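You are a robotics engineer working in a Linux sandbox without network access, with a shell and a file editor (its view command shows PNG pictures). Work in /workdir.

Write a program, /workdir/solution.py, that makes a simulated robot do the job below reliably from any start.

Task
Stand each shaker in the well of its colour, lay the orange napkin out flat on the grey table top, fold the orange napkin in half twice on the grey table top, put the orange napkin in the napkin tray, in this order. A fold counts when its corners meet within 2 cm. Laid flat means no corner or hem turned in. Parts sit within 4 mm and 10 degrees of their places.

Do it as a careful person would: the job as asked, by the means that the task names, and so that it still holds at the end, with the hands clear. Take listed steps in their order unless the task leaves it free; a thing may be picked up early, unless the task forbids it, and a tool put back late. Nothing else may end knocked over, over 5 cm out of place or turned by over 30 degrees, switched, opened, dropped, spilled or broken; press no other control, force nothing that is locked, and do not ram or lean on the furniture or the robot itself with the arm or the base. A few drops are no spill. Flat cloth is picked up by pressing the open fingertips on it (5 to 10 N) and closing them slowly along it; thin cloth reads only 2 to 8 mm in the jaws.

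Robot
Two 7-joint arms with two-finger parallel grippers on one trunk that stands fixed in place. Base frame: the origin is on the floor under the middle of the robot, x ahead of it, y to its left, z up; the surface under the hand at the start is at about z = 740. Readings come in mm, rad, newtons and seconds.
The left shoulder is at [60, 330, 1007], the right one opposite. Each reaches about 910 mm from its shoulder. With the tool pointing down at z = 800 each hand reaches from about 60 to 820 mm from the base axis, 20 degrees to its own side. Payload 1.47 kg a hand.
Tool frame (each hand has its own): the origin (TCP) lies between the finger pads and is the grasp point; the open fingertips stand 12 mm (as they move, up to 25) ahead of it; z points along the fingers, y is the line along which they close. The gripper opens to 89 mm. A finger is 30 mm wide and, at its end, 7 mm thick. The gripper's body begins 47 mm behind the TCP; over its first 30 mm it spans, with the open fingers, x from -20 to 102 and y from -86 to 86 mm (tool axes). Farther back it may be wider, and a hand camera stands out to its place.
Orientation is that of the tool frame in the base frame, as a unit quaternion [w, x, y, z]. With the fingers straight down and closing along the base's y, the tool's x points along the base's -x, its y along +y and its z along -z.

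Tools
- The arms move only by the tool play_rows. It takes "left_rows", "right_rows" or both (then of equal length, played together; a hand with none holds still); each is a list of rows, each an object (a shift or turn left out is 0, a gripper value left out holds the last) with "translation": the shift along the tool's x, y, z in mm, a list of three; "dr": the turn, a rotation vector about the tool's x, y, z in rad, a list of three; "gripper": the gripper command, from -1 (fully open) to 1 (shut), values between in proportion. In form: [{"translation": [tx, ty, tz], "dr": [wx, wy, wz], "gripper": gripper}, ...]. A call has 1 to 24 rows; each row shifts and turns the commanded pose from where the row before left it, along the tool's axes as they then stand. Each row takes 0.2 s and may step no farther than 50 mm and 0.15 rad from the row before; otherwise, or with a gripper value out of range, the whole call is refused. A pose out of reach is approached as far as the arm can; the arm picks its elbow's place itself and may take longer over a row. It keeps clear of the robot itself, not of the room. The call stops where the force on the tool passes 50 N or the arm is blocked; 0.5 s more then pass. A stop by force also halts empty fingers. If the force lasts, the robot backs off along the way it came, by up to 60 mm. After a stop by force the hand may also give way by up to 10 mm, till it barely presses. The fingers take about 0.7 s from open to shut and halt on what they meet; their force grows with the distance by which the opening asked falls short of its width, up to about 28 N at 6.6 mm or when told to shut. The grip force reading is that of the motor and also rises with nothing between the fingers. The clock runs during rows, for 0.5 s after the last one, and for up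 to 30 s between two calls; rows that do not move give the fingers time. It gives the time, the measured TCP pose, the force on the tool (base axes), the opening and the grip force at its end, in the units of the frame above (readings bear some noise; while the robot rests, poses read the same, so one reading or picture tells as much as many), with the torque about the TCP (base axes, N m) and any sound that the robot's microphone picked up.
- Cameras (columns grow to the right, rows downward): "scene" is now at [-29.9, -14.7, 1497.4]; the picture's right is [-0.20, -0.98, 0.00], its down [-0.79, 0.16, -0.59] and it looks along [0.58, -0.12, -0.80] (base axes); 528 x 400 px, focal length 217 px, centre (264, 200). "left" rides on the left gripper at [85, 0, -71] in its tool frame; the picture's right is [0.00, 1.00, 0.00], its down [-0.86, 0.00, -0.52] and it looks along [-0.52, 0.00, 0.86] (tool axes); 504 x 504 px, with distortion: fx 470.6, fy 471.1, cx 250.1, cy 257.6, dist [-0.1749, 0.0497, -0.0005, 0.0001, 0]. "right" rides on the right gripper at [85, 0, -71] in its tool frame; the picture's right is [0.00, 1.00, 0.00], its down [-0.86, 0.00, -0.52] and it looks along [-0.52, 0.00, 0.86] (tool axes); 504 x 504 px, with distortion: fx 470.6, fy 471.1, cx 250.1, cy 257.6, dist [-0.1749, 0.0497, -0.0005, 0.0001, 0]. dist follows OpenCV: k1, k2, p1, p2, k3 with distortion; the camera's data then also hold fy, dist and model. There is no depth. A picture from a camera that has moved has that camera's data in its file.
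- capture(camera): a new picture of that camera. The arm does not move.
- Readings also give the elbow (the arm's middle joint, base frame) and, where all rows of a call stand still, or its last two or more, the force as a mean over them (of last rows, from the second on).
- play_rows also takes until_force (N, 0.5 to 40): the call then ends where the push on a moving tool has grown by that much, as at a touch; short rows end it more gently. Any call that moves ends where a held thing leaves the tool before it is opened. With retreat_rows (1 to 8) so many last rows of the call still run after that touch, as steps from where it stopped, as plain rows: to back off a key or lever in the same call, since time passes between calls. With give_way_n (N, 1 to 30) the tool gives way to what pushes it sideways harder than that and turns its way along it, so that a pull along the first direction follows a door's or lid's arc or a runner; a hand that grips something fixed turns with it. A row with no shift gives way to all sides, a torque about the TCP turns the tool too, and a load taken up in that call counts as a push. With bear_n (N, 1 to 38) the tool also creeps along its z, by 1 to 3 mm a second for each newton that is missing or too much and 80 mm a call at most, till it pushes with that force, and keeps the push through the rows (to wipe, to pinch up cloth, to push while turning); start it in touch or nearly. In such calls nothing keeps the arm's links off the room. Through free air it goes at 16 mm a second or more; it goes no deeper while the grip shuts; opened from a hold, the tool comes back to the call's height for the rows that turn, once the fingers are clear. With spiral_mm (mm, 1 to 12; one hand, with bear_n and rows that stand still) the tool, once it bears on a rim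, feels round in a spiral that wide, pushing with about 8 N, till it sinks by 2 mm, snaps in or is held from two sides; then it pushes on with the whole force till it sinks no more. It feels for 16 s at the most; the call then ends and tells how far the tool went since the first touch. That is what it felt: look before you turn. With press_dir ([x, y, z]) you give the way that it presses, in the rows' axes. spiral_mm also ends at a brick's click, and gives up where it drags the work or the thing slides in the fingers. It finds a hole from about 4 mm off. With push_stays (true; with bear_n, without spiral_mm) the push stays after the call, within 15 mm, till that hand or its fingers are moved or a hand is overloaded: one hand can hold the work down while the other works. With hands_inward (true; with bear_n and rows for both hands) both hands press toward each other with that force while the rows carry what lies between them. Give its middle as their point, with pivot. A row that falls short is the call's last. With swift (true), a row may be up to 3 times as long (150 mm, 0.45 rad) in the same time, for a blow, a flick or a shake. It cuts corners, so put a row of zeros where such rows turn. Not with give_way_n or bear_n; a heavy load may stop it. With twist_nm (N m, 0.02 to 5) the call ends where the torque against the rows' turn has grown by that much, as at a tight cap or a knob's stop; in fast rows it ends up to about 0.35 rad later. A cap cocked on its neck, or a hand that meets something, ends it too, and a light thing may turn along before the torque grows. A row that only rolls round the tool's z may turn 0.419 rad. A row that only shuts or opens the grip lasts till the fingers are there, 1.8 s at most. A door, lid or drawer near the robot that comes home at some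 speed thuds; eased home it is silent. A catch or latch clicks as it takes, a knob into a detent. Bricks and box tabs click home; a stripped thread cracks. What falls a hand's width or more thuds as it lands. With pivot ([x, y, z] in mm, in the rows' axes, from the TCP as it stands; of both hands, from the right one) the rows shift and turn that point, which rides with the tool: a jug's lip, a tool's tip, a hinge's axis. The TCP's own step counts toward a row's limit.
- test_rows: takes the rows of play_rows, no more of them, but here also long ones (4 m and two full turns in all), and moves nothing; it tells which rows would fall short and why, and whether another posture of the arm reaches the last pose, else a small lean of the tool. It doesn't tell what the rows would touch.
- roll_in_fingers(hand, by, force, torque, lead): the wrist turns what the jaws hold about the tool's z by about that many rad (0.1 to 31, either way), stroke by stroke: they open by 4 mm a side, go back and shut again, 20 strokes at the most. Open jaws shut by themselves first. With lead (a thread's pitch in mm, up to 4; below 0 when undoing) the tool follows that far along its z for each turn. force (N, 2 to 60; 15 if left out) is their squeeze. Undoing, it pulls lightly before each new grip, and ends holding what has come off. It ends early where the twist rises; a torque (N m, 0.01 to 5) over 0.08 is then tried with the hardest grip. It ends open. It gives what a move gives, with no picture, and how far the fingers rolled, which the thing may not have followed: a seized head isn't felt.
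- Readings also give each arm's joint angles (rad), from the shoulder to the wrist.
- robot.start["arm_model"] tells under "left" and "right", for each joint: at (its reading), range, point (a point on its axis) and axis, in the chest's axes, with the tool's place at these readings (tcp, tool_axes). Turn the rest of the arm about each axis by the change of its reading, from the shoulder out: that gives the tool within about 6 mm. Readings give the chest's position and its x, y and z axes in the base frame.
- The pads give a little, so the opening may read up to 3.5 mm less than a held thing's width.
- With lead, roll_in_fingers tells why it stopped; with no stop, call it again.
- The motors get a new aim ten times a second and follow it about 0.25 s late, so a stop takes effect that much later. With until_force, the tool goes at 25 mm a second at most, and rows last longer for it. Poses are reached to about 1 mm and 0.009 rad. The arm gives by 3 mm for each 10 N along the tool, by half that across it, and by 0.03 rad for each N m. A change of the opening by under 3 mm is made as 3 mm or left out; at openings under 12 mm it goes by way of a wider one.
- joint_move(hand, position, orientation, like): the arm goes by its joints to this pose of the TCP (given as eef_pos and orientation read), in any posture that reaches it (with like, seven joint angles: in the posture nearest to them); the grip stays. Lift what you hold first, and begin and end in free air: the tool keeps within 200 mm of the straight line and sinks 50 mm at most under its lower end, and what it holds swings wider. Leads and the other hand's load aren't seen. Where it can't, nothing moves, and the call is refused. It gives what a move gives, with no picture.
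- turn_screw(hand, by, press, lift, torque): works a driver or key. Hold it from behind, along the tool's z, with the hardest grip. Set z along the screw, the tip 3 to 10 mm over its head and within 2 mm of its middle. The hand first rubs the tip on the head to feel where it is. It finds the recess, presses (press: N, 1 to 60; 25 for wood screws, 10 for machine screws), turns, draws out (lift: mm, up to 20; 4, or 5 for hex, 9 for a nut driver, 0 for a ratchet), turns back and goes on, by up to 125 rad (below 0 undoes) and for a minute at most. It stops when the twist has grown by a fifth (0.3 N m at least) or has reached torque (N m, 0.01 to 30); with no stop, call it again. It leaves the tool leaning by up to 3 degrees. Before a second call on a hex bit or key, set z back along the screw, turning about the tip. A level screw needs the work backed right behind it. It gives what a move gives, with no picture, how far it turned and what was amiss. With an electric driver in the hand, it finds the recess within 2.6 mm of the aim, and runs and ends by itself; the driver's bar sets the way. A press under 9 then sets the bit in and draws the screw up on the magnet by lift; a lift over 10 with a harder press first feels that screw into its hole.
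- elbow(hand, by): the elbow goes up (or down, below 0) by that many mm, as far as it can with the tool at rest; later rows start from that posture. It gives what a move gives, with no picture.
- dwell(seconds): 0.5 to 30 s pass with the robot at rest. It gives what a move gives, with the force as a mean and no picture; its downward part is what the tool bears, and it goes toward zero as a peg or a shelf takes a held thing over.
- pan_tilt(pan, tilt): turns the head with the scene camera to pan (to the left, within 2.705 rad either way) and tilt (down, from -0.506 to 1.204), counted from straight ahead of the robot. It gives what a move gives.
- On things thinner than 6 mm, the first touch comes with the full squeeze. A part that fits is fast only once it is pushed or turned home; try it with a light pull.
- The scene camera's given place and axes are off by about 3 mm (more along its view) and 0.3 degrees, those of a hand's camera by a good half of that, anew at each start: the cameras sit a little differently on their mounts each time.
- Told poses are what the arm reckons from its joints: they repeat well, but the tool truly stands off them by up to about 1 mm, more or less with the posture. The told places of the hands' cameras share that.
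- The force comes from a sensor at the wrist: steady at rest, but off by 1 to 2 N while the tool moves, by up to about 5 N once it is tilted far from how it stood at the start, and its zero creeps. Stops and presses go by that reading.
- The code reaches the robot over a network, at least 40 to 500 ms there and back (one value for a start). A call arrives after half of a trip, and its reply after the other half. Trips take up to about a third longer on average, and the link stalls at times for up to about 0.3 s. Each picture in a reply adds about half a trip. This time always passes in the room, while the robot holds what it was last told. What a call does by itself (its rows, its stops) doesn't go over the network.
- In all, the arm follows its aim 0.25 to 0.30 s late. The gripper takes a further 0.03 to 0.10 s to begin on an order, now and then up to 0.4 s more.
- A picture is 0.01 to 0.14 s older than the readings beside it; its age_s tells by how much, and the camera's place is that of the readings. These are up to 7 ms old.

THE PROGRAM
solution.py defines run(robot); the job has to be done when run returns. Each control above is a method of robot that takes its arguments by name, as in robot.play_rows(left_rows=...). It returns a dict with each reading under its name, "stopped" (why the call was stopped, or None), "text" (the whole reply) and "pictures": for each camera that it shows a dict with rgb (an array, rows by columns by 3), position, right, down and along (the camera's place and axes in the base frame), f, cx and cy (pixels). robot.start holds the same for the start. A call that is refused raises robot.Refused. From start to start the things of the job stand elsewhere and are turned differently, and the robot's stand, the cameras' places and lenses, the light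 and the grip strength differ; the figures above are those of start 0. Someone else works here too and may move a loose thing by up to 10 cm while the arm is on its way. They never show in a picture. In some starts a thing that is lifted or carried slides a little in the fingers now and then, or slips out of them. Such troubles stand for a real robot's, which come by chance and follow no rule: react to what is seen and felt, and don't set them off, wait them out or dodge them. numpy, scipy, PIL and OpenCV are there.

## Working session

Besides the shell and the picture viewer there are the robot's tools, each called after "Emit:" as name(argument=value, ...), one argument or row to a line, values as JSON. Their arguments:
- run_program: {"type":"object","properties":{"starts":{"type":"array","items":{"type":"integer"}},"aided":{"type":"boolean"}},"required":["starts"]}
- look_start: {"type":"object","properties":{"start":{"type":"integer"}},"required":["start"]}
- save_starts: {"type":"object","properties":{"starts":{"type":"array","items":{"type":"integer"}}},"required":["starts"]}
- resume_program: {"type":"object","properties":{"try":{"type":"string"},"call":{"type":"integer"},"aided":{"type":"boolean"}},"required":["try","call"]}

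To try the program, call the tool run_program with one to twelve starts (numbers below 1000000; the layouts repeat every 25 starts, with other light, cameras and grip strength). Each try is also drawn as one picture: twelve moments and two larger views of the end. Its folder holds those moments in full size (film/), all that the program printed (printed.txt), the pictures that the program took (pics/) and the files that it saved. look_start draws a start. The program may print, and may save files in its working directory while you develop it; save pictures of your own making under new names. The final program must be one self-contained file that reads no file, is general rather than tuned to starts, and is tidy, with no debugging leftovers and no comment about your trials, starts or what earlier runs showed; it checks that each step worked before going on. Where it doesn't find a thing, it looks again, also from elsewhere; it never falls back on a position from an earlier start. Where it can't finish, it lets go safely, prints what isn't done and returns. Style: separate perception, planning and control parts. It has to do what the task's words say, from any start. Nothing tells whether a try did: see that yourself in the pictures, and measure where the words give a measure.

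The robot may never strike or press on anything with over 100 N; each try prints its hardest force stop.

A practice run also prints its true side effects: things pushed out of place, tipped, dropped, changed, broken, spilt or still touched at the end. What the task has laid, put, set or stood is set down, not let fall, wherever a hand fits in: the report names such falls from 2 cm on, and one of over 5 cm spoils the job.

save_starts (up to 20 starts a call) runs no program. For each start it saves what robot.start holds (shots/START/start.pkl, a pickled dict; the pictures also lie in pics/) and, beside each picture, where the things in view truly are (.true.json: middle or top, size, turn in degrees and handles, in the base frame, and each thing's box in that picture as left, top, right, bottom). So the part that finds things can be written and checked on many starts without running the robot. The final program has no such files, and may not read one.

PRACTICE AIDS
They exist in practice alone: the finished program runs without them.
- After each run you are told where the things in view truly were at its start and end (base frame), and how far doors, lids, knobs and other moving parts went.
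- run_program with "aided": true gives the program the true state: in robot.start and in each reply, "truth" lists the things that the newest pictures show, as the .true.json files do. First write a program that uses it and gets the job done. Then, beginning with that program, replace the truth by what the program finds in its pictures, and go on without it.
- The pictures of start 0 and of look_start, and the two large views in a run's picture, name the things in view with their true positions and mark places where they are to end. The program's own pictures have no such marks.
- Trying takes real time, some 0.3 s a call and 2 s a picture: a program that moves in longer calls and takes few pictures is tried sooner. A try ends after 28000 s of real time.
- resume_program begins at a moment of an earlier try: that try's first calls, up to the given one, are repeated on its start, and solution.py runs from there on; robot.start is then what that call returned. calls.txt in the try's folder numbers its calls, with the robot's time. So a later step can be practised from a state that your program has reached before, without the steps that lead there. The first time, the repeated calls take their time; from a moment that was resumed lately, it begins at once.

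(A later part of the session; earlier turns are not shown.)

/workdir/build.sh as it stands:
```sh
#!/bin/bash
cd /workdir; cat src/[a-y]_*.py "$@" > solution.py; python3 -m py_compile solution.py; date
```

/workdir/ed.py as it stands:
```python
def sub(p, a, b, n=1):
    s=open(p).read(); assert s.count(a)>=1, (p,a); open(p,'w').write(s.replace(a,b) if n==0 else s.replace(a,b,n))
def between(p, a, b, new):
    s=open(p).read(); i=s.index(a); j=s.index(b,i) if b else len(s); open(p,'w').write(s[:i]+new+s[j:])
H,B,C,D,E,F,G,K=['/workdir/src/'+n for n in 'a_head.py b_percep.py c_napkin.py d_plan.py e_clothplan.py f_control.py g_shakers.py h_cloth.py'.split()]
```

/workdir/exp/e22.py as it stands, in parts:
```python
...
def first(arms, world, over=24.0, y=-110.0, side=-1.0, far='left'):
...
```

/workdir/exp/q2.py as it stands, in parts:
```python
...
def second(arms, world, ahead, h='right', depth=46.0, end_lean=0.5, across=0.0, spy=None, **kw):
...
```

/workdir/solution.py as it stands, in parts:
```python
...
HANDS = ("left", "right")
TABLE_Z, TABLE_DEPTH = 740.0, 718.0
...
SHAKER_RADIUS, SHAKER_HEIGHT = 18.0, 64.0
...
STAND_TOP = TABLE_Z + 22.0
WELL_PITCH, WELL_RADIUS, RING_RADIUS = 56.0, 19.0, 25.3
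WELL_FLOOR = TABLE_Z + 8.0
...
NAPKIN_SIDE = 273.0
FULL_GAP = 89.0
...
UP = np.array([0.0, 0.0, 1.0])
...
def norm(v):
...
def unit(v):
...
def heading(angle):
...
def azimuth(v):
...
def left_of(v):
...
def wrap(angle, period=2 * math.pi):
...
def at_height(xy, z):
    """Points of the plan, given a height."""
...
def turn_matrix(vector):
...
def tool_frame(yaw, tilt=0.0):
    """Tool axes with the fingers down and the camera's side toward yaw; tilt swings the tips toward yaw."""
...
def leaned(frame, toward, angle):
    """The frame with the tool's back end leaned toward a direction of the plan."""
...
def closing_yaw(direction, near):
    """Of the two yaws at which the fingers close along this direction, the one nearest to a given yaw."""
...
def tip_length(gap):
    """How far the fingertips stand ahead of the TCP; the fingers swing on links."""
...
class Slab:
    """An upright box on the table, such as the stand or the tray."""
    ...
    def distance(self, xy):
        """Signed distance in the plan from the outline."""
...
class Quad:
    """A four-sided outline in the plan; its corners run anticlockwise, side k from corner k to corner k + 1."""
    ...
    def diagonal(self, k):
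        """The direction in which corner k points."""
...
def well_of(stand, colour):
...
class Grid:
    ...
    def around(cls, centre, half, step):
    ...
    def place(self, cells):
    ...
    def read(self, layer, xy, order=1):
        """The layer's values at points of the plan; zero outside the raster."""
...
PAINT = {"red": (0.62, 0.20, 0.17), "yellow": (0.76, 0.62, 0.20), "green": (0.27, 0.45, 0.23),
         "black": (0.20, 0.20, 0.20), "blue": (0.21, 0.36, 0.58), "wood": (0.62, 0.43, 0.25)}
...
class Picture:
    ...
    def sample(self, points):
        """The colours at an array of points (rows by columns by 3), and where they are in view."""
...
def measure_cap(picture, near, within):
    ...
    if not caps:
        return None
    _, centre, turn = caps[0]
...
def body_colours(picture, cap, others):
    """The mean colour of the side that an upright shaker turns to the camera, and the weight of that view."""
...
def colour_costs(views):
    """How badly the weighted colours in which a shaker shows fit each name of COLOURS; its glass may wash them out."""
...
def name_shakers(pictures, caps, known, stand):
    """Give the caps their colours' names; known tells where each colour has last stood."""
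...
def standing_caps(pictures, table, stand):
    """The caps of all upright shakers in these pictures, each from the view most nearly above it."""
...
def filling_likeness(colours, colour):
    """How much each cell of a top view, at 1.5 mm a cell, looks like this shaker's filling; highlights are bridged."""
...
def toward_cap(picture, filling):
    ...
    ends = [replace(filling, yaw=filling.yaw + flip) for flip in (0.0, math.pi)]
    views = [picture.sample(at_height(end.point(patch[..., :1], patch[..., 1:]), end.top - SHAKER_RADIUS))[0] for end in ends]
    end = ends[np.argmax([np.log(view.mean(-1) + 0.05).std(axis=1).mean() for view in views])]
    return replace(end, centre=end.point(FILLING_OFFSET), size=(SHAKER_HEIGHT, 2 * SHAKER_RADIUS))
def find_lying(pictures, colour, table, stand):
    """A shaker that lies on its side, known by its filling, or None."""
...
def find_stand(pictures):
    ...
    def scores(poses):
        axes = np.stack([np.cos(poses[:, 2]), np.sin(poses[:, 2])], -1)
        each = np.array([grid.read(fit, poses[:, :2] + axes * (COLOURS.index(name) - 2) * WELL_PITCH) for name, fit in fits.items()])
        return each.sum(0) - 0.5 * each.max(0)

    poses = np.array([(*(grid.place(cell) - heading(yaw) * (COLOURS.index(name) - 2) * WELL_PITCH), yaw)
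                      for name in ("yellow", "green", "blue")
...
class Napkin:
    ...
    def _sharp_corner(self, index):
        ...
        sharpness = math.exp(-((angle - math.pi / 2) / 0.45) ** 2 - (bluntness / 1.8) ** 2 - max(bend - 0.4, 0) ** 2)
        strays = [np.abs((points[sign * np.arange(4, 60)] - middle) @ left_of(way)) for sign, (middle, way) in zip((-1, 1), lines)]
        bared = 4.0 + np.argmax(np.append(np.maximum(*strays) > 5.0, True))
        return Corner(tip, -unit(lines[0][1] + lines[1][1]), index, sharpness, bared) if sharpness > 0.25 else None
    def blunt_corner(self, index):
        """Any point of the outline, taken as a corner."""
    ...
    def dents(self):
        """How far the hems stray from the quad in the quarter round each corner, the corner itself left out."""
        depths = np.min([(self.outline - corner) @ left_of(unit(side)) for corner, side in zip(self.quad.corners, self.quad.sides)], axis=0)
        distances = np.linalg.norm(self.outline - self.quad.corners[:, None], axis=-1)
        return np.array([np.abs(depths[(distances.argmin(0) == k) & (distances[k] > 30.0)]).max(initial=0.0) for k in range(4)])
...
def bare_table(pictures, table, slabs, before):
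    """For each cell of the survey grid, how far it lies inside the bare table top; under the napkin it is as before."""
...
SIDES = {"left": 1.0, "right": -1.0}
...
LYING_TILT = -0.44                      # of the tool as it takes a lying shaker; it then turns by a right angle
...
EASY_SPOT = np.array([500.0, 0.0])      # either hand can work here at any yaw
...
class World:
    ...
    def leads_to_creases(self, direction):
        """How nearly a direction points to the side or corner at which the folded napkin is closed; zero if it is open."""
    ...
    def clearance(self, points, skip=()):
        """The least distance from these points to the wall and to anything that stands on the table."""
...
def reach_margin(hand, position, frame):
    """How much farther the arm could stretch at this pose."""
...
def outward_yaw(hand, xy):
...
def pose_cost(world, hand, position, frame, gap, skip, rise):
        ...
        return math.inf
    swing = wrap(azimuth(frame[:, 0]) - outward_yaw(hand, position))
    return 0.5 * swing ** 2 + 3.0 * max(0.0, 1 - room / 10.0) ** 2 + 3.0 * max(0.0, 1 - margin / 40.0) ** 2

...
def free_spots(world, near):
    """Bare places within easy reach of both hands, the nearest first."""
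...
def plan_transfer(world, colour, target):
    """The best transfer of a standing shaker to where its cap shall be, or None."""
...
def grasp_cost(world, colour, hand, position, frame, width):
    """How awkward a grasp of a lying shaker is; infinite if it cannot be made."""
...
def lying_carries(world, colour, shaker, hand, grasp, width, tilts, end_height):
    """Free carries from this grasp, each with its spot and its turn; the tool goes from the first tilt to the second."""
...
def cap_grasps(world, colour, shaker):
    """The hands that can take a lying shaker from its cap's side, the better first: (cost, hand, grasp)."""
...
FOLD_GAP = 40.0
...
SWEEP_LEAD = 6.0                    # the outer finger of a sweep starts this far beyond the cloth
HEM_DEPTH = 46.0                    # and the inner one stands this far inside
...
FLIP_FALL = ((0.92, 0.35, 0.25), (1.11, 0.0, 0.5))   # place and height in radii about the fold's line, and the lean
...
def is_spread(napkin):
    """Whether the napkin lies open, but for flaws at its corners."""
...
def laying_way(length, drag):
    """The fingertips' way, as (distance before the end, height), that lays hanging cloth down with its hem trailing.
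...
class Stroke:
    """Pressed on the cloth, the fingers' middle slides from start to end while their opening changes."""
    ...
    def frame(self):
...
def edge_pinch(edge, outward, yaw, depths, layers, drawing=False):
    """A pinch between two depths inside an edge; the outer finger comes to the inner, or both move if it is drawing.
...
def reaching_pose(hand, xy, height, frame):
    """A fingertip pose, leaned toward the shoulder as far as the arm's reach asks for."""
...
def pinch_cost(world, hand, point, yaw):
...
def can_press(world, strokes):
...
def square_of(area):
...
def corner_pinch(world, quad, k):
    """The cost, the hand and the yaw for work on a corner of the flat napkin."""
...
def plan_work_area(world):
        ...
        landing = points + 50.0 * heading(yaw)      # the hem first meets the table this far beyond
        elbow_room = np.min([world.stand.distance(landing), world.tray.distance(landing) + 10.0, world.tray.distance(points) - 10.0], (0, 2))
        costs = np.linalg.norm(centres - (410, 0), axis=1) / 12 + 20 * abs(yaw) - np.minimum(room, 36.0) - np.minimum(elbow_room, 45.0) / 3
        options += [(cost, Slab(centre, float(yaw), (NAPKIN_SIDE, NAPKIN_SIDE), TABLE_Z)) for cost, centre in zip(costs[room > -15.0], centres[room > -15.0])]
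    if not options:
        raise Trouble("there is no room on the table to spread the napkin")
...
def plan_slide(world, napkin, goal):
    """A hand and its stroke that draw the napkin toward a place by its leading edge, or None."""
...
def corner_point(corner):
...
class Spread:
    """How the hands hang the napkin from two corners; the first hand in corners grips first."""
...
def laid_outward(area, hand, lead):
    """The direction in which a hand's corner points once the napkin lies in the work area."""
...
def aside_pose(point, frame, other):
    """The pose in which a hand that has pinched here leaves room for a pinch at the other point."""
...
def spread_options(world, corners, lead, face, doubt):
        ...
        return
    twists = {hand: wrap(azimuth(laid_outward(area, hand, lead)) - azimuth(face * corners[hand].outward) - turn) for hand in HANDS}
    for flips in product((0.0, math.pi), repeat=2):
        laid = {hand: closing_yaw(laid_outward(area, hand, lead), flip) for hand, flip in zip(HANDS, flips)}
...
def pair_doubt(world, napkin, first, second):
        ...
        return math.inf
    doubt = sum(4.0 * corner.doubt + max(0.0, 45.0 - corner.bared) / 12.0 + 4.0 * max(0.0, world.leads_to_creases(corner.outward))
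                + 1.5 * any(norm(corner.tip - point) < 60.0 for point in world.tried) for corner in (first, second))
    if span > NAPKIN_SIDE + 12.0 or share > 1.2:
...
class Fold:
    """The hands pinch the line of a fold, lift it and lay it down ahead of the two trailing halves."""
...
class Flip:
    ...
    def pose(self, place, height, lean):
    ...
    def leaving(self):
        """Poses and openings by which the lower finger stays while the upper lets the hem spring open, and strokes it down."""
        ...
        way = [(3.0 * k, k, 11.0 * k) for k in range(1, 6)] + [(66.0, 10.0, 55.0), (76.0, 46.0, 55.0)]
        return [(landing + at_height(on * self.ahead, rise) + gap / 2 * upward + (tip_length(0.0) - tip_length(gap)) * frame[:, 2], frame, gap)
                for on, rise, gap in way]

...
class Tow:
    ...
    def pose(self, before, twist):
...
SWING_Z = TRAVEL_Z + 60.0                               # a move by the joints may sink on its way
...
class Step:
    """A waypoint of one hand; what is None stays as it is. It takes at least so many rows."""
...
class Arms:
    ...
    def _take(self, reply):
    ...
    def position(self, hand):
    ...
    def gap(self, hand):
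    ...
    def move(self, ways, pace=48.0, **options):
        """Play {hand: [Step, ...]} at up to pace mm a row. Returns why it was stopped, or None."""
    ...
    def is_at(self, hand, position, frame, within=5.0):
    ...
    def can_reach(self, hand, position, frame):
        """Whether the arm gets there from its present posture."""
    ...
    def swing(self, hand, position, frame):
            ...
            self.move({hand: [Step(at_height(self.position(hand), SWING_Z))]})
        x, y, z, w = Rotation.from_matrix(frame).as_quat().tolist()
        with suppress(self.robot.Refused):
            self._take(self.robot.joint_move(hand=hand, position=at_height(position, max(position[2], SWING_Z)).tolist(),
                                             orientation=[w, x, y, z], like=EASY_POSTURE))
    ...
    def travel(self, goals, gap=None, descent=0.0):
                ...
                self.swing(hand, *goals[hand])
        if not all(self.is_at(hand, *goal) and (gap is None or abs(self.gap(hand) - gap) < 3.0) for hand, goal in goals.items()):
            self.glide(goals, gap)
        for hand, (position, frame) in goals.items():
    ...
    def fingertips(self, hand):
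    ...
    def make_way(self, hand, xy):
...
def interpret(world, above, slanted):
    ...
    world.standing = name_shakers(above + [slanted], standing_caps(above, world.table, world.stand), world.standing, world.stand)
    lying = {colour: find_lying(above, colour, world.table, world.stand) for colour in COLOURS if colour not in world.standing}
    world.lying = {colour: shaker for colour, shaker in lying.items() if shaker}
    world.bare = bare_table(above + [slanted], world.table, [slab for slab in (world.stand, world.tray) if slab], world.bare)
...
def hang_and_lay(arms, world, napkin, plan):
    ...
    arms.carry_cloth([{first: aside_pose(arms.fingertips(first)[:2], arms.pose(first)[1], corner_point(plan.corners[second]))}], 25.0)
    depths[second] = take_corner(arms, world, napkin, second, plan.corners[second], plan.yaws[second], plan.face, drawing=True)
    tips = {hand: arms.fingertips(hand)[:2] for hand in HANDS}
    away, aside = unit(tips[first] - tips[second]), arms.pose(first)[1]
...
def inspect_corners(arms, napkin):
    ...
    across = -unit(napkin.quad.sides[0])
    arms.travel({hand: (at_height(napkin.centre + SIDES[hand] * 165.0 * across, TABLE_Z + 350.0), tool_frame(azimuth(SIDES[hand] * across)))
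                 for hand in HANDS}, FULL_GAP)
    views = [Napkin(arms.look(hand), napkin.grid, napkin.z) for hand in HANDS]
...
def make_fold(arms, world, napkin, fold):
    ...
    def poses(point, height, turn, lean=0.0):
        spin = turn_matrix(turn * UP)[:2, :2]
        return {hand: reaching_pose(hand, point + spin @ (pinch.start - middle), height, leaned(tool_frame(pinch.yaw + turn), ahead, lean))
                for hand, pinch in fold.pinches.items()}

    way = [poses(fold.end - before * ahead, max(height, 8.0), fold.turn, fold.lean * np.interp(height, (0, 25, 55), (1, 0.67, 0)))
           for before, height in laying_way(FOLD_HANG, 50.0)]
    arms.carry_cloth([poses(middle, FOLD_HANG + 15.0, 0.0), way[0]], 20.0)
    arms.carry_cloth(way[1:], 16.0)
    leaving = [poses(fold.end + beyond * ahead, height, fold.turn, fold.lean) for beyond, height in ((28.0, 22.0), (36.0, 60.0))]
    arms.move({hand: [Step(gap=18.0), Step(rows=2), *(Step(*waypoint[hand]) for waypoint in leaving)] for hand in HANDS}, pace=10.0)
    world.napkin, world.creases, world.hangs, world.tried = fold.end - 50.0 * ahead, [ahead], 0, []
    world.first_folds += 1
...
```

```bash
cd /workdir; awk 'length>120 && length<=124{print FILENAME":"FNR": "$0}' src/[a-i]_*.py
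```

```text
src/b_percep.py:10:                  "black": (0.02, 0.0, -0.02), "blue": (-0.18, -0.02, 0.20)}     # logarithms of the colours, less their mean
src/b_percep.py:192:         costs[index] = colour_costs([body_colours(picture, cap, caps[:index] + caps[index + 1:]) for picture in pictures])
src/b_percep.py:250:             score = weight * cv2.filter2D(likeness.astype(np.float32), -1, inside / inside.sum() - around / around.sum())
src/b_percep.py:309:     contrast = unit(np.subtract(PAINT["wood"], PAINT[colour]) - 0.5 * np.mean(np.subtract(PAINT["wood"], PAINT[colour])))
src/c_napkin.py:143:         differs = ndimage.binary_opening((orange != self.mask) & seen & self.in_view, iterations=int(5 / self.grid.step))
src/c_napkin.py:177:               if corner.sharpness and norm(corner.tip - quad.corners[k]) < 35 and corner.outward @ quad.diagonal(k) > 0.85]
src/c_napkin.py:182:     """By how much the napkin that trails behind a pinch is turned from this direction; zero if too little of it shows."""
src/d_plan.py:12: CARRY_LEVELS = (STAND_TOP + 26.0, WELL_FLOOR + SHAKER_HEIGHT + 20.0)   # of a carried shaker's foot, which may slide down
src/d_plan.py:50:         """How nearly a direction points to the side or corner at which the folded napkin is closed; zero if it is open."""
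src/d_plan.py:121:     return np.array([centre + share * SHAKER_HEIGHT * axis + SHAKER_RADIUS * turn_matrix(k * math.pi / 6 * axis) @ across
src/d_plan.py:217:     if abs(wrap(azimuth(frame[:, 0]) - outward_yaw(hand, position))) > 2.6 or reach_margin(hand, position, frame) < 20.0:
src/d_plan.py:223:     """Free carries from this grasp, each with its spot and its turn; the tool goes from the first tilt to the second."""
src/d_plan.py:255:     """The carry that takes a lying shaker across or by its ends, and lays it where it can be turned upright; or None."""
src/d_plan.py:261:         cost = grasp_cost(world, colour, hand, *grasp, width) + 2.0 * tilt + quarter % 2 + world.chance.uniform(0.0, 1.0)
src/e_clothplan.py:258:             swings = (wrap(laid[hand] - outward_yaw(hand, area.centre)), wrap(yaws[hand] - outward_yaw(hand, points[hand])))
src/e_clothplan.py:303:     A skew shifts the upper half sideways in the first fold. It must not overhang toward the tray, where the second begins.
src/e_clothplan.py:336:     pinches = {hand: Stroke(point, point, azimuth(SIDES[hand] * across), (FOLD_GAP, 0.0)) for hand, point in points.items()}
src/e_clothplan.py:338:     return Fold(pinches, lead, area.point(55.0), wrap(area.yaw - azimuth(lead)), 0.6) if can_press(world, pinches) else None
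src/f_control.py:106:             self._take(self.robot.joint_move(hand=hand, position=at_height(position, max(position[2], SWING_Z)).tolist(),
src/f_control.py:116:         """Take empty hands to {hand: (position, frame)} over the things on the table, able to descend so far from there.
src/h_cloth.py:71:         arms.move({hand: [Step(*pose), Step(rows=3)] for hand, pose in hem_poses(middle, yaw, span, 330.0, yaws).items()})
src/h_cloth.py:108:     way = [hem_poses(area.point(plan.lead * (length - 122.0 - before)), area.yaw, span, max(height, 4.0), plan.laid_yaws)
src/h_cloth.py:237:     elif jobs is None and is_spread(napkin):    # a tip that does not yield is tucked under, so the napkin is turned over
src/h_cloth.py:309:     arms.move({hand: [Step(position + shift, frame, gap, rows=2) for position, frame, gap in flip.leaving()]}, pace=10.0)
```

```bash
cd /workdir; cat > tidy1.py <<'EOF'
from ed import *
R={}
def L(p,n,new): R.setdefault(p,{})[n]=new
sub(H,"WELL_PITCH, WELL_RADIUS, RING_RADIUS = 56.0, 19.0, 25.3","WELL_PITCH, RING_RADIUS = 56.0, 25.3")
L(B,10,'''                 "black": (0.02, 0.0, -0.02), "blue": (-0.18, -0.02, 0.20)}     # logarithms, less their mean''')
L(B,192,'''        others = caps[:index] + caps[index + 1:]
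        costs[index] = colour_costs([body_colours(picture, cap, others) for picture in pictures])''')
L(B,227,'''    """A lying shaker, as a Slab that points to its cap: beyond that end of the filling the picture varies more."""''')
L(B,230,'''    views = [picture.sample(at_height(end.point(patch[..., :1], patch[..., 1:]), end.top - SHAKER_RADIUS))[0]
             for end in ends]''')
L(B,244,'''        off_ring = np.linalg.norm(on_stand - well_of(stand, colour), axis=-1) > RING_RADIUS + 2
        likeness = filling_likeness(colours, colour) * seen * off_ring''')
L(B,250,'''            kernel = inside / inside.sum() - around / around.sum()
            score = weight * cv2.filter2D(likeness.astype(np.float32), -1, kernel)''')
L(B,272,'''    """For each colour, how well a ring of it on wood fits at each cell of the survey grid, if only in part."""''')
L(B,291,'''        each = np.array([grid.read(fit, poses[:, :2] + axes * (COLOURS.index(name) - 2) * WELL_PITCH)
                         for name, fit in fits.items()])''')
L(B,296,'''                      for cell in peaks(fits[name])[:40]''')
L(B,309,'''    difference = np.subtract(PAINT["wood"], PAINT[colour])
    contrast = unit(difference - 0.5 * difference.mean())''')
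L(C,67,'''        is_least = opening == ndimage.minimum_filter1d(opening, spacing, mode="wrap")
        tips = np.flatnonzero(is_least & (opening < math.radians(132)))''')
L(C,82,'''        strays = [np.abs((points[sign * np.arange(4, 60)] - middle) @ left_of(way))
                  for sign, (middle, way) in zip((-1, 1), lines)]''')
L(C,98,'''            far_out = max(norm(corner.tip - self.centre) - 120.0, 0.0)
            odds = 2.0 + 2.4 * corner.sharpness ** 3 + far_out / 53.0 - 1.4 * opening[corner.along]''')
L(C,125,'''        depths = np.min([(self.outline - corner) @ left_of(unit(side))
                         for corner, side in zip(self.quad.corners, self.quad.sides)], axis=0)''')
L(C,127,'''        quarters = [(distances.argmin(0) == k) & (distances[k] > 30.0) for k in range(4)]
        return np.array([np.abs(depths[quarter]).max(initial=0.0) for quarter in quarters])''')
L(C,143,'''        differs = (orange != self.mask) & seen & self.in_view
        differs = ndimage.binary_opening(differs, iterations=int(5 / self.grid.step))''')
L(C,177,'''              if corner.sharpness and norm(corner.tip - quad.corners[k]) < 35
              and corner.outward @ quad.diagonal(k) > 0.85]''')
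L(C,182,'''    """By how much the napkin that trails behind a pinch is turned from this direction; zero if too little shows."""''')
L(D,12,'''CARRY_LEVELS = (STAND_TOP + 26.0, WELL_FLOOR + SHAKER_HEIGHT + 20.0)   # of a carried shaker's foot''')
L(D,50,'''        """How nearly a direction points to the closed side or corner of the folded napkin; zero if it is open."""''')
L(D,121,'''    rim = [SHAKER_RADIUS * turn_matrix(k * math.pi / 6 * axis) @ across for k in range(12)]
    return np.array([centre + share * SHAKER_HEIGHT * axis + point''')
L(D,122,'''                     for share in np.linspace(-0.5, 0.5, 5) for point in rim])''')
L(D,131,'''            placed = start + share * (end - start) + points @ (frame @ turn_matrix(share * turn)).T
            if world.clearance(placed, (colour,)) < room:''')
L(D,180,'''    plans = (plan_transfer(world, colour, at_height(spot, TABLE_Z + SHAKER_HEIGHT)) for spot in spots)
    return next(filter(None, plans), None)''')
L(D,217,'''    swing = wrap(azimuth(frame[:, 0]) - outward_yaw(hand, position))
    if abs(swing) > 2.6 or reach_margin(hand, position, frame) < 20.0:''')
L(D,223,'''    """Free carries from this grasp, each with its spot and its turn; the tool goes from one tilt to the other."""''')
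L(D,229,'''    levels, spots = (TABLE_Z + 62.0, TABLE_Z + 125.0), free_spots(world, EASY_SPOT)[:12]
    for level, spot, aside in product(levels, spots, (0.0, 0.6, -0.6)):''')
L(D,250,'''    tilts = (LYING_TILT, LYING_TILT + math.pi / 2)
    for _, hand, grasp in cap_grasps(world, colour, shaker):
        for carry, _, _ in lying_carries(world, colour, shaker, hand, grasp, 2 * SHAKER_RADIUS, tilts,
                                         SHAKER_HEIGHT / 2):
            return carry''')
L(D,251,'''    return None''')
L(D,255,'''    """The carry that takes a lying shaker anyhow and lays it where it can be turned upright, or None."""''')
L(D,261,'''        cost = grasp_cost(world, colour, hand, *grasp, width) + 2.0 * tilt + quarter % 2
        cost += world.chance.uniform(0.0, 1.0)''')
L(E,3,'''TIP_PINCHES = {                     # both fingers' way in from the tip
    "all layers": (-6.0, 40.0), "deeper": (-6.0, 48.0), "top layer": (10.0, 56.0)}''')
L(E,14,'''CORNER_DEPTHS = (27.0, 31.0, 35.0, 40.0)    # in turn; a deep pinch on the closed corner draws the top layer''')
L(E,18,'''TRAY_WAY = (                        # distance before the end, and the fingertips' height
    (0, 12), (10, 16), (50, 34), (110, 50), (170, 50), (232, 44), (255, 16))''')
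L(E,124,'''    signs = np.array([(-1, 1), (-1, -1), (1, -1), (1, 1)])
    return Quad(np.array([area.point(*offset) for offset in NAPKIN_SIDE / 2 * signs]))''')
L(E,141,'''        elbow_room = np.min([world.stand.distance(landing), world.tray.distance(landing) + 10.0,
                             world.tray.distance(points) - 10.0], (0, 2))''')
L(E,142,'''        costs = (np.linalg.norm(centres - (410, 0), axis=1) / 12 + 20 * abs(yaw)
                 - np.minimum(room, 36.0) - np.minimum(elbow_room, 45.0) / 3)''')
L(E,143,'''        options += [(cost, Slab(centre, float(yaw), (NAPKIN_SIDE, NAPKIN_SIDE), TABLE_Z))
                    for cost, centre in zip(costs[room > -15.0], centres[room > -15.0])]''')
L(E,146,'''
    def with_corners(option):
        cost, area = option
        return cost + sum(min(corner_pinch(world, square_of(area), k)[0], 12.0) for k in range(4))
''')
L(E,147,'''    return min(sorted(options, key=lambda option: option[0])[:40], key=with_corners)[1]''')
L(E,156,'''    """A shift of the stand out of the napkin's way over the work area and into the tray; None if none is due."""''')
L(E,252,'''    twists = {hand: wrap(azimuth(laid_outward(area, hand, lead)) - azimuth(face * corners[hand].outward) - turn)
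              for hand in HANDS}''')
L(E,258,'''            swings = (wrap(laid[hand] - outward_yaw(hand, area.centre)),
                      wrap(yaws[hand] - outward_yaw(hand, points[hand])))''')
L(E,265,'''                spread = Spread({hand: corners[hand] for hand in points}, yaws, laid, lead, face, doubt)
                yield cost + 20.0 / room + doubt, spread''')
L(E,277,'''    doubt = sum(4.0 * corner.doubt + max(0.0, 45.0 - corner.bared) / 12.0
                + 4.0 * max(0.0, world.leads_to_creases(corner.outward))''')
L(E,284,'''        bulge = np.abs((hem - first.tip) @ left_of(unit(second.tip - first.tip))).max()
        doubt += bulge / 10.0 + max(0.0, 0.92 - share) * 15.0''')
L(E,303,'''    A skew shifts the upper half sideways in the first fold.
    It must not overhang toward the tray, where the second fold begins.''')
L(E,314,'''        yaw = closing_yaw(outward, outward_yaw(hand, start))
        strokes[hand] = Stroke(start, start + (abs(error) / 2 + 1.5) * outward, yaw, (0.0, 0.0))''')
L(E,336,'''    pinches = {hand: Stroke(point, point, azimuth(SIDES[hand] * across), (FOLD_GAP, 0.0))
               for hand, point in points.items()}''')
L(E,338,'''    fold = Fold(pinches, lead, area.point(55.0), wrap(area.yaw - azimuth(lead)), 0.6)
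    return fold if can_press(world, pinches) else None''')
L(E,357,'''        xy = self.strip.centre + place * self.radius * self.ahead
        return reaching_pose(self.hand, xy, max(height * self.radius, 14.0),''')
L(E,366,'''        """Poses and openings: the lower finger stays while the upper lets the hem spring open and strokes it down."""''')
L(E,370,'''        return [(landing + at_height(on * self.ahead, rise) + gap / 2 * upward
                 + (tip_length(0.0) - tip_length(gap)) * frame[:, 2], frame, gap) for on, rise, gap in way]''')
L(E,371,None)
L(E,381,'''            yaw = closing_yaw(outward, outward_yaw(hand, strip.centre))
            pinch = edge_pinch(edge, outward, yaw, (-SWEEP_LEAD, HEM_DEPTH), 2)''')
L(E,382,'''            ends = (pinch.start, 2 * strip.centre - pinch.start)
            if all(pinch_cost(world, hand, point, yaw) < math.inf for point in ends):''')
L(E,424,'''        ends = (quad.centre, tray.centre - least * ahead)
        way = np.vstack([np.linspace(end, tray.centre - run * ahead, 8) for end in ends])''')
L(F,106,'''            self._take(self.robot.joint_move(hand=hand, position=goal.tolist(),''')
L(F,116,'''        """Take empty hands to {hand: (position, frame)} over the things on the table, able to descend so far there.''')
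L(F,123,'''        if not all(self.is_at(hand, *goal) and (gap is None or abs(self.gap(hand) - gap) < 3.0)
                   for hand, goal in goals.items()):''')
L(F,126,'''            is_there = self.is_at(hand, position, frame)
            if not is_there or descent and not self.can_reach(hand, position - descent * UP, frame):''')
L(G,34,'''    caps = standing_caps(above, world.table, world.stand)
    world.standing = name_shakers(above + [slanted], caps, world.standing, world.stand)''')
L(G,35,'''    lying = {colour: find_lying(above, colour, world.table, world.stand)
             for colour in COLOURS if colour not in world.standing}''')
L(G,37,'''    slabs = [slab for slab in (world.stand, world.tray) if slab]
    world.bare = bare_table(above + [slanted], world.table, slabs, world.bare)''')
L(K,64,'''    half = span / 2 * left_of(heading(yaw))
    return {hand: reaching_pose(hand, middle + SIDES[hand] * half, height, tool_frame(yaws[hand])) for hand in HANDS}''')
L(K,65,None)
L(K,71,'''        poses = hem_poses(middle, yaw, span, 330.0, yaws)
        arms.move({hand: [Step(*pose), Step(rows=3)] for hand, pose in poses.items()})''')
L(K,89,'''    other = corner_point(plan.corners[second])
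    arms.carry_cloth([{first: aside_pose(arms.fingertips(first)[:2], arms.pose(first)[1], other)}], 25.0)''')
L(K,90,'''    depths[second] = take_corner(arms, world, napkin, second, plan.corners[second], plan.yaws[second], plan.face,
                                 drawing=True)''')
L(K,102,'''        yaw = start_yaw + share * wrap(area.yaw - start_yaw)
        way.append(hem_poses(start + share * (hang - start), yaw, span, height, yaws))''')
L(K,108,'''    way = [hem_poses(area.point(plan.lead * (length - 122.0 - before)), area.yaw, span, max(height, 4.0),
                     plan.laid_yaws) for before, height in laying_way(length, 65.0)]''')
L(K,109,None)
L(K,115,'''    ends = {hand: (gap / 2 + 2.0) * laid_outward(area, hand, plan.lead) for hand in HANDS}
    arms.rub({hand: Stroke(np.zeros(2), end, plan.laid_yaws[hand], (0.0, gap)) for hand, end in ends.items()},
             6.0, bearing=False)''')
L(K,116,None)
L(K,124,'''    arms.travel({hand: (at_height(napkin.centre + SIDES[hand] * 165.0 * across, TABLE_Z + 350.0),
                        tool_frame(azimuth(SIDES[hand] * across))) for hand in HANDS}, FULL_GAP)''')
L(K,125,None)
L(K,193,'''    places = (tip.tip, world.work_area.point(0.0, -SIDES[hand] * 150.0))
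    arms.make_way(other_hand(hand), min(places, key=lambda xy: SIDES[hand] * xy[1]))''')
L(K,210,'''        drops = {hand: max(arms.fingertips(hand)[2] - TABLE_Z - 10.0, 0.0) for hand in holding}
        arms.move({hand: [Step(arms.position(hand) - drop * UP)] for hand, drop in drops.items()}, pace=20.0)''')
L(K,221,'''            surest = min(napkin.corners, key=lambda corner: corner.doubt, default=napkin.blunt_corner(0))
            goal = goal + 60.0 * unit(surest.outward)''')
L(K,232,'''    astray = jobs is not None and norm(goal - napkin.centre) > (8.0 if cramped else 40.0)
    if astray and (slide := plan_slide(world, napkin, goal)):''')
L(K,237,'''    elif jobs is None and is_spread(napkin):    # a tip that does not yield is tucked under: turn the napkin over''')
L(K,278,'''        return {hand: reaching_pose(hand, point + spin @ (pinch.start - middle), height,
                                    leaned(tool_frame(pinch.yaw + turn), ahead, lean))''')
L(K,281,'''    way = [poses(fold.end - before * ahead, max(height, 8.0), fold.turn,
                 fold.lean * np.interp(height, (0, 25, 55), (1, 0.67, 0)))''')
L(K,285,'''    leaving = [poses(fold.end + beyond * ahead, height, fold.turn, fold.lean)
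               for beyond, height in ((28.0, 22.0), (36.0, 60.0))]''')
L(K,286,'''    arms.move({hand: [Step(gap=18.0), Step(rows=2), *(Step(*waypoint[hand]) for waypoint in leaving)]
               for hand in HANDS}, pace=10.0)''')
L(K,308,'''    fall = [flip.pose(*point) for point in FLIP_FALL]
    arms.carry_cloth([{hand: (position + shift, frame)} for position, frame in fall], 14.0)''')
L(K,309,'''    leaving = [Step(position + shift, frame, gap, rows=2) for position, frame, gap in flip.leaving()]
    arms.move({hand: leaving}, pace=10.0)''')
for p,d in R.items():
    lines=open(p).read().split('\n')
    out=[]
    for i,l in enumerate(lines,1):
        if i in d:
            if d[i] is not None: out.append(d[i])
        else: out.append(l)
    open(p,'w').write('\n'.join(out))
sub(B,'''    poses = np.array([(*(grid.place(cell) - heading(yaw)''','''    def peaks(fit):
        return np.argwhere((fit > 0.2) & (fit == ndimage.maximum_filter(fit, 9)))

    poses = np.array([(*(grid.place(cell) - heading(yaw)''')
sub(F,'''        x, y, z, w = Rotation.from_matrix(frame).as_quat().tolist()
''','''        x, y, z, w = Rotation.from_matrix(frame).as_quat().tolist()
        goal = at_height(position, max(position[2], SWING_Z))
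''')
EOF
python3 tidy1.py; ./build.sh; awk 'length>120{print FILENAME":"FNR": "$0}' solution.py; diff -r src_bak14 src -x '*.pyc' -U1 | grep -v '^diff' | head -520
```

```text
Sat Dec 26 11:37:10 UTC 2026
--- src_bak14/a_head.py	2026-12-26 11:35:52.925027131 +0000
+++ src/a_head.py	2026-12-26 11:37:10.144301212 +0000
@@ -28,3 +28,3 @@
 STAND_TOP = TABLE_Z + 22.0
-WELL_PITCH, WELL_RADIUS, RING_RADIUS = 56.0, 19.0, 25.3
+WELL_PITCH, RING_RADIUS = 56.0, 25.3
 WELL_FLOOR = TABLE_Z + 8.0
--- src_bak14/b_percep.py	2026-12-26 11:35:52.925093149 +0000
+++ src/b_percep.py	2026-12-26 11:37:10.147594374 +0000
@@ -9,3 +9,3 @@
 FILLING_TINTS = {"red": (0.39, -0.16, -0.23), "yellow": (0.27, 0.10, -0.37), "green": (-0.05, 0.15, -0.10),
-                 "black": (0.02, 0.0, -0.02), "blue": (-0.18, -0.02, 0.20)}     # logarithms of the colours, less their mean
+                 "black": (0.02, 0.0, -0.02), "blue": (-0.18, -0.02, 0.20)}     # logarithms, less their mean
 
@@ -191,3 +191,4 @@
     for index, cap in enumerate(caps):
-        costs[index] = colour_costs([body_colours(picture, cap, caps[:index] + caps[index + 1:]) for picture in pictures])
+        others = caps[:index] + caps[index + 1:]
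+        costs[index] = colour_costs([body_colours(picture, cap, others) for picture in pictures])
         costs[index] -= [name in known and norm(known[name][:2] - cap[:2]) < 12.0 for name in COLOURS]
@@ -226,6 +227,7 @@
 def toward_cap(picture, filling):
-    """A lying shaker, as a Slab that points to its cap: the end of the filling beyond which the picture is the more varied."""
+    """A lying shaker, as a Slab that points to its cap: beyond that end of the filling the picture varies more."""
     patch = Grid((28, -15), (39, 15), 1.0).xy
     ends = [replace(filling, yaw=filling.yaw + flip) for flip in (0.0, math.pi)]
-    views = [picture.sample(at_height(end.point(patch[..., :1], patch[..., 1:]), end.top - SHAKER_RADIUS))[0] for end in ends]
+    views = [picture.sample(at_height(end.point(patch[..., :1], patch[..., 1:]), end.top - SHAKER_RADIUS))[0]
+             for end in ends]
     end = ends[np.argmax([np.log(view.mean(-1) + 0.05).std(axis=1).mean() for view in views])]
@@ -243,3 +245,4 @@
         on_stand = picture.slide(at_height(grid.xy, TABLE_Z + SHAKER_RADIUS), STAND_TOP)[..., :2]
-        likeness = filling_likeness(colours, colour) * seen * (np.linalg.norm(on_stand - well_of(stand, colour), axis=-1) > RING_RADIUS + 2)
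+        off_ring = np.linalg.norm(on_stand - well_of(stand, colour), axis=-1) > RING_RADIUS + 2
+        likeness = filling_likeness(colours, colour) * seen * off_ring
         weight = ndimage.minimum_filter(seen, 45, mode="constant") * (table.margin(grid.xy) > 10)
@@ -249,3 +252,4 @@
             inside, around = depth < -1.0, (depth > 1.0) & (depth < 8.0)
-            score = weight * cv2.filter2D(likeness.astype(np.float32), -1, inside / inside.sum() - around / around.sum())
+            kernel = inside / inside.sum() - around / around.sum()
+            score = weight * cv2.filter2D(likeness.astype(np.float32), -1, kernel)
             if score.max() > best_score:
@@ -271,3 +275,3 @@
 def ring_fits(pictures):
-    """For each colour, how well a ring of it on wood fits at each cell of the survey grid; shakers hide parts of the rings."""
+    """For each colour, how well a ring of it on wood fits at each cell of the survey grid, if only in part."""
     grid = SURVEY_GRID
@@ -290,8 +294,12 @@
         axes = np.stack([np.cos(poses[:, 2]), np.sin(poses[:, 2])], -1)
-        each = np.array([grid.read(fit, poses[:, :2] + axes * (COLOURS.index(name) - 2) * WELL_PITCH) for name, fit in fits.items()])
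+        each = np.array([grid.read(fit, poses[:, :2] + axes * (COLOURS.index(name) - 2) * WELL_PITCH)
+                         for name, fit in fits.items()])
         return each.sum(0) - 0.5 * each.max(0)
 
+    def peaks(fit):
+        return np.argwhere((fit > 0.2) & (fit == ndimage.maximum_filter(fit, 9)))
+
     poses = np.array([(*(grid.place(cell) - heading(yaw) * (COLOURS.index(name) - 2) * WELL_PITCH), yaw)
                       for name in ("yellow", "green", "blue")
-                      for cell in np.argwhere((fits[name] > 0.2) & (fits[name] == ndimage.maximum_filter(fits[name], 9)))[:40]
+                      for cell in peaks(fits[name])[:40]
                       for yaw in np.radians(np.arange(0, 360, 1.5))]).reshape(-1, 3)
@@ -308,3 +316,4 @@
     rays = np.stack([np.cos(angles), np.sin(angles)], -1)
-    contrast = unit(np.subtract(PAINT["wood"], PAINT[colour]) - 0.5 * np.mean(np.subtract(PAINT["wood"], PAINT[colour])))
+    difference = np.subtract(PAINT["wood"], PAINT[colour])
+    contrast = unit(difference - 0.5 * difference.mean())
     centre = np.array(near[:2], float)
--- src_bak14/c_napkin.py	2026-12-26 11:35:52.925009856 +0000
+++ src/c_napkin.py	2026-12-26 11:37:10.146177173 +0000
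@@ -66,3 +66,4 @@
         opening = self._openings(reach)
-        tips = np.flatnonzero((opening == ndimage.minimum_filter1d(opening, spacing, mode="wrap")) & (opening < math.radians(132)))
+        is_least = opening == ndimage.minimum_filter1d(opening, spacing, mode="wrap")
+        tips = np.flatnonzero(is_least & (opening < math.radians(132)))
         return [int(index) for index in tips if self.grid.read(self.in_view, self.outline[index], order=0)]
@@ -81,3 +82,4 @@
         sharpness = math.exp(-((angle - math.pi / 2) / 0.45) ** 2 - (bluntness / 1.8) ** 2 - max(bend - 0.4, 0) ** 2)
-        strays = [np.abs((points[sign * np.arange(4, 60)] - middle) @ left_of(way)) for sign, (middle, way) in zip((-1, 1), lines)]
+        strays = [np.abs((points[sign * np.arange(4, 60)] - middle) @ left_of(way))
+                  for sign, (middle, way) in zip((-1, 1), lines)]
         bared = 4.0 + np.argmax(np.append(np.maximum(*strays) > 5.0, True))
@@ -97,3 +99,4 @@
         for corner in corners:
-            odds = 2.0 + 2.4 * corner.sharpness ** 3 + max(norm(corner.tip - self.centre) - 120.0, 0.0) / 53.0 - 1.4 * opening[corner.along]
+            far_out = max(norm(corner.tip - self.centre) - 120.0, 0.0)
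+            odds = 2.0 + 2.4 * corner.sharpness ** 3 + far_out / 53.0 - 1.4 * opening[corner.along]
             corner.doubt = math.log1p(math.exp(-odds))
@@ -124,5 +127,7 @@
         """How far the hems stray from the quad in the quarter round each corner, the corner itself left out."""
-        depths = np.min([(self.outline - corner) @ left_of(unit(side)) for corner, side in zip(self.quad.corners, self.quad.sides)], axis=0)
+        depths = np.min([(self.outline - corner) @ left_of(unit(side))
+                         for corner, side in zip(self.quad.corners, self.quad.sides)], axis=0)
         distances = np.linalg.norm(self.outline - self.quad.corners[:, None], axis=-1)
-        return np.array([np.abs(depths[(distances.argmin(0) == k) & (distances[k] > 30.0)]).max(initial=0.0) for k in range(4)])
+        quarters = [(distances.argmin(0) == k) & (distances[k] > 30.0) for k in range(4)]
+        return np.array([np.abs(depths[quarter]).max(initial=0.0) for quarter in quarters])
 
@@ -142,3 +147,4 @@
         orange = ndimage.binary_closing(orange_mask(colours), iterations=2)
-        differs = ndimage.binary_opening((orange != self.mask) & seen & self.in_view, iterations=int(5 / self.grid.step))
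+        differs = (orange != self.mask) & seen & self.in_view
+        differs = ndimage.binary_opening(differs, iterations=int(5 / self.grid.step))
         return differs.sum() * self.grid.step ** 2 < 500.0
@@ -176,3 +182,4 @@
     shifts = [corner.tip - quad.corners[k] for corner in close.corners for k in numbers
-              if corner.sharpness and norm(corner.tip - quad.corners[k]) < 35 and corner.outward @ quad.diagonal(k) > 0.85]
+              if corner.sharpness and norm(corner.tip - quad.corners[k]) < 35
+              and corner.outward @ quad.diagonal(k) > 0.85]
     return np.mean(shifts, axis=0) if shifts else np.zeros(2)
@@ -181,3 +188,3 @@
 def trailing_angle(picture, pinch, ahead):
-    """By how much the napkin that trails behind a pinch is turned from this direction; zero if too little of it shows."""
+    """By how much the napkin that trails behind a pinch is turned from this direction; zero if too little shows."""
     grid = Grid.around(pinch, 190, 2.0)
--- src_bak14/d_plan.py	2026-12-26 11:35:52.924958527 +0000
+++ src/d_plan.py	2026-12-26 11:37:10.146459273 +0000
@@ -11,3 +11,3 @@
 LOOK_BACK = 52.0                        # a well is looked at from this far before it
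-CARRY_LEVELS = (STAND_TOP + 26.0, WELL_FLOOR + SHAKER_HEIGHT + 20.0)   # of a carried shaker's foot, which may slide down
+CARRY_LEVELS = (STAND_TOP + 26.0, WELL_FLOOR + SHAKER_HEIGHT + 20.0)   # of a carried shaker's foot
 TILTS = np.radians([20, 30, 38, 45, 52])
@@ -49,3 +49,3 @@
     def leads_to_creases(self, direction):
-        """How nearly a direction points to the side or corner at which the folded napkin is closed; zero if it is open."""
+        """How nearly a direction points to the closed side or corner of the folded napkin; zero if it is open."""
         return direction @ unit(np.sum([np.zeros(2)] + self.creases, axis=0))
@@ -120,4 +120,5 @@
     across = unit(np.cross(axis, (0.3, 0.5, 0.7)))
-    return np.array([centre + share * SHAKER_HEIGHT * axis + SHAKER_RADIUS * turn_matrix(k * math.pi / 6 * axis) @ across
-                     for share in np.linspace(-0.5, 0.5, 5) for k in range(12)])
+    rim = [SHAKER_RADIUS * turn_matrix(k * math.pi / 6 * axis) @ across for k in range(12)]
+    return np.array([centre + share * SHAKER_HEIGHT * axis + point
+                     for share in np.linspace(-0.5, 0.5, 5) for point in rim])
 
@@ -130,3 +131,4 @@
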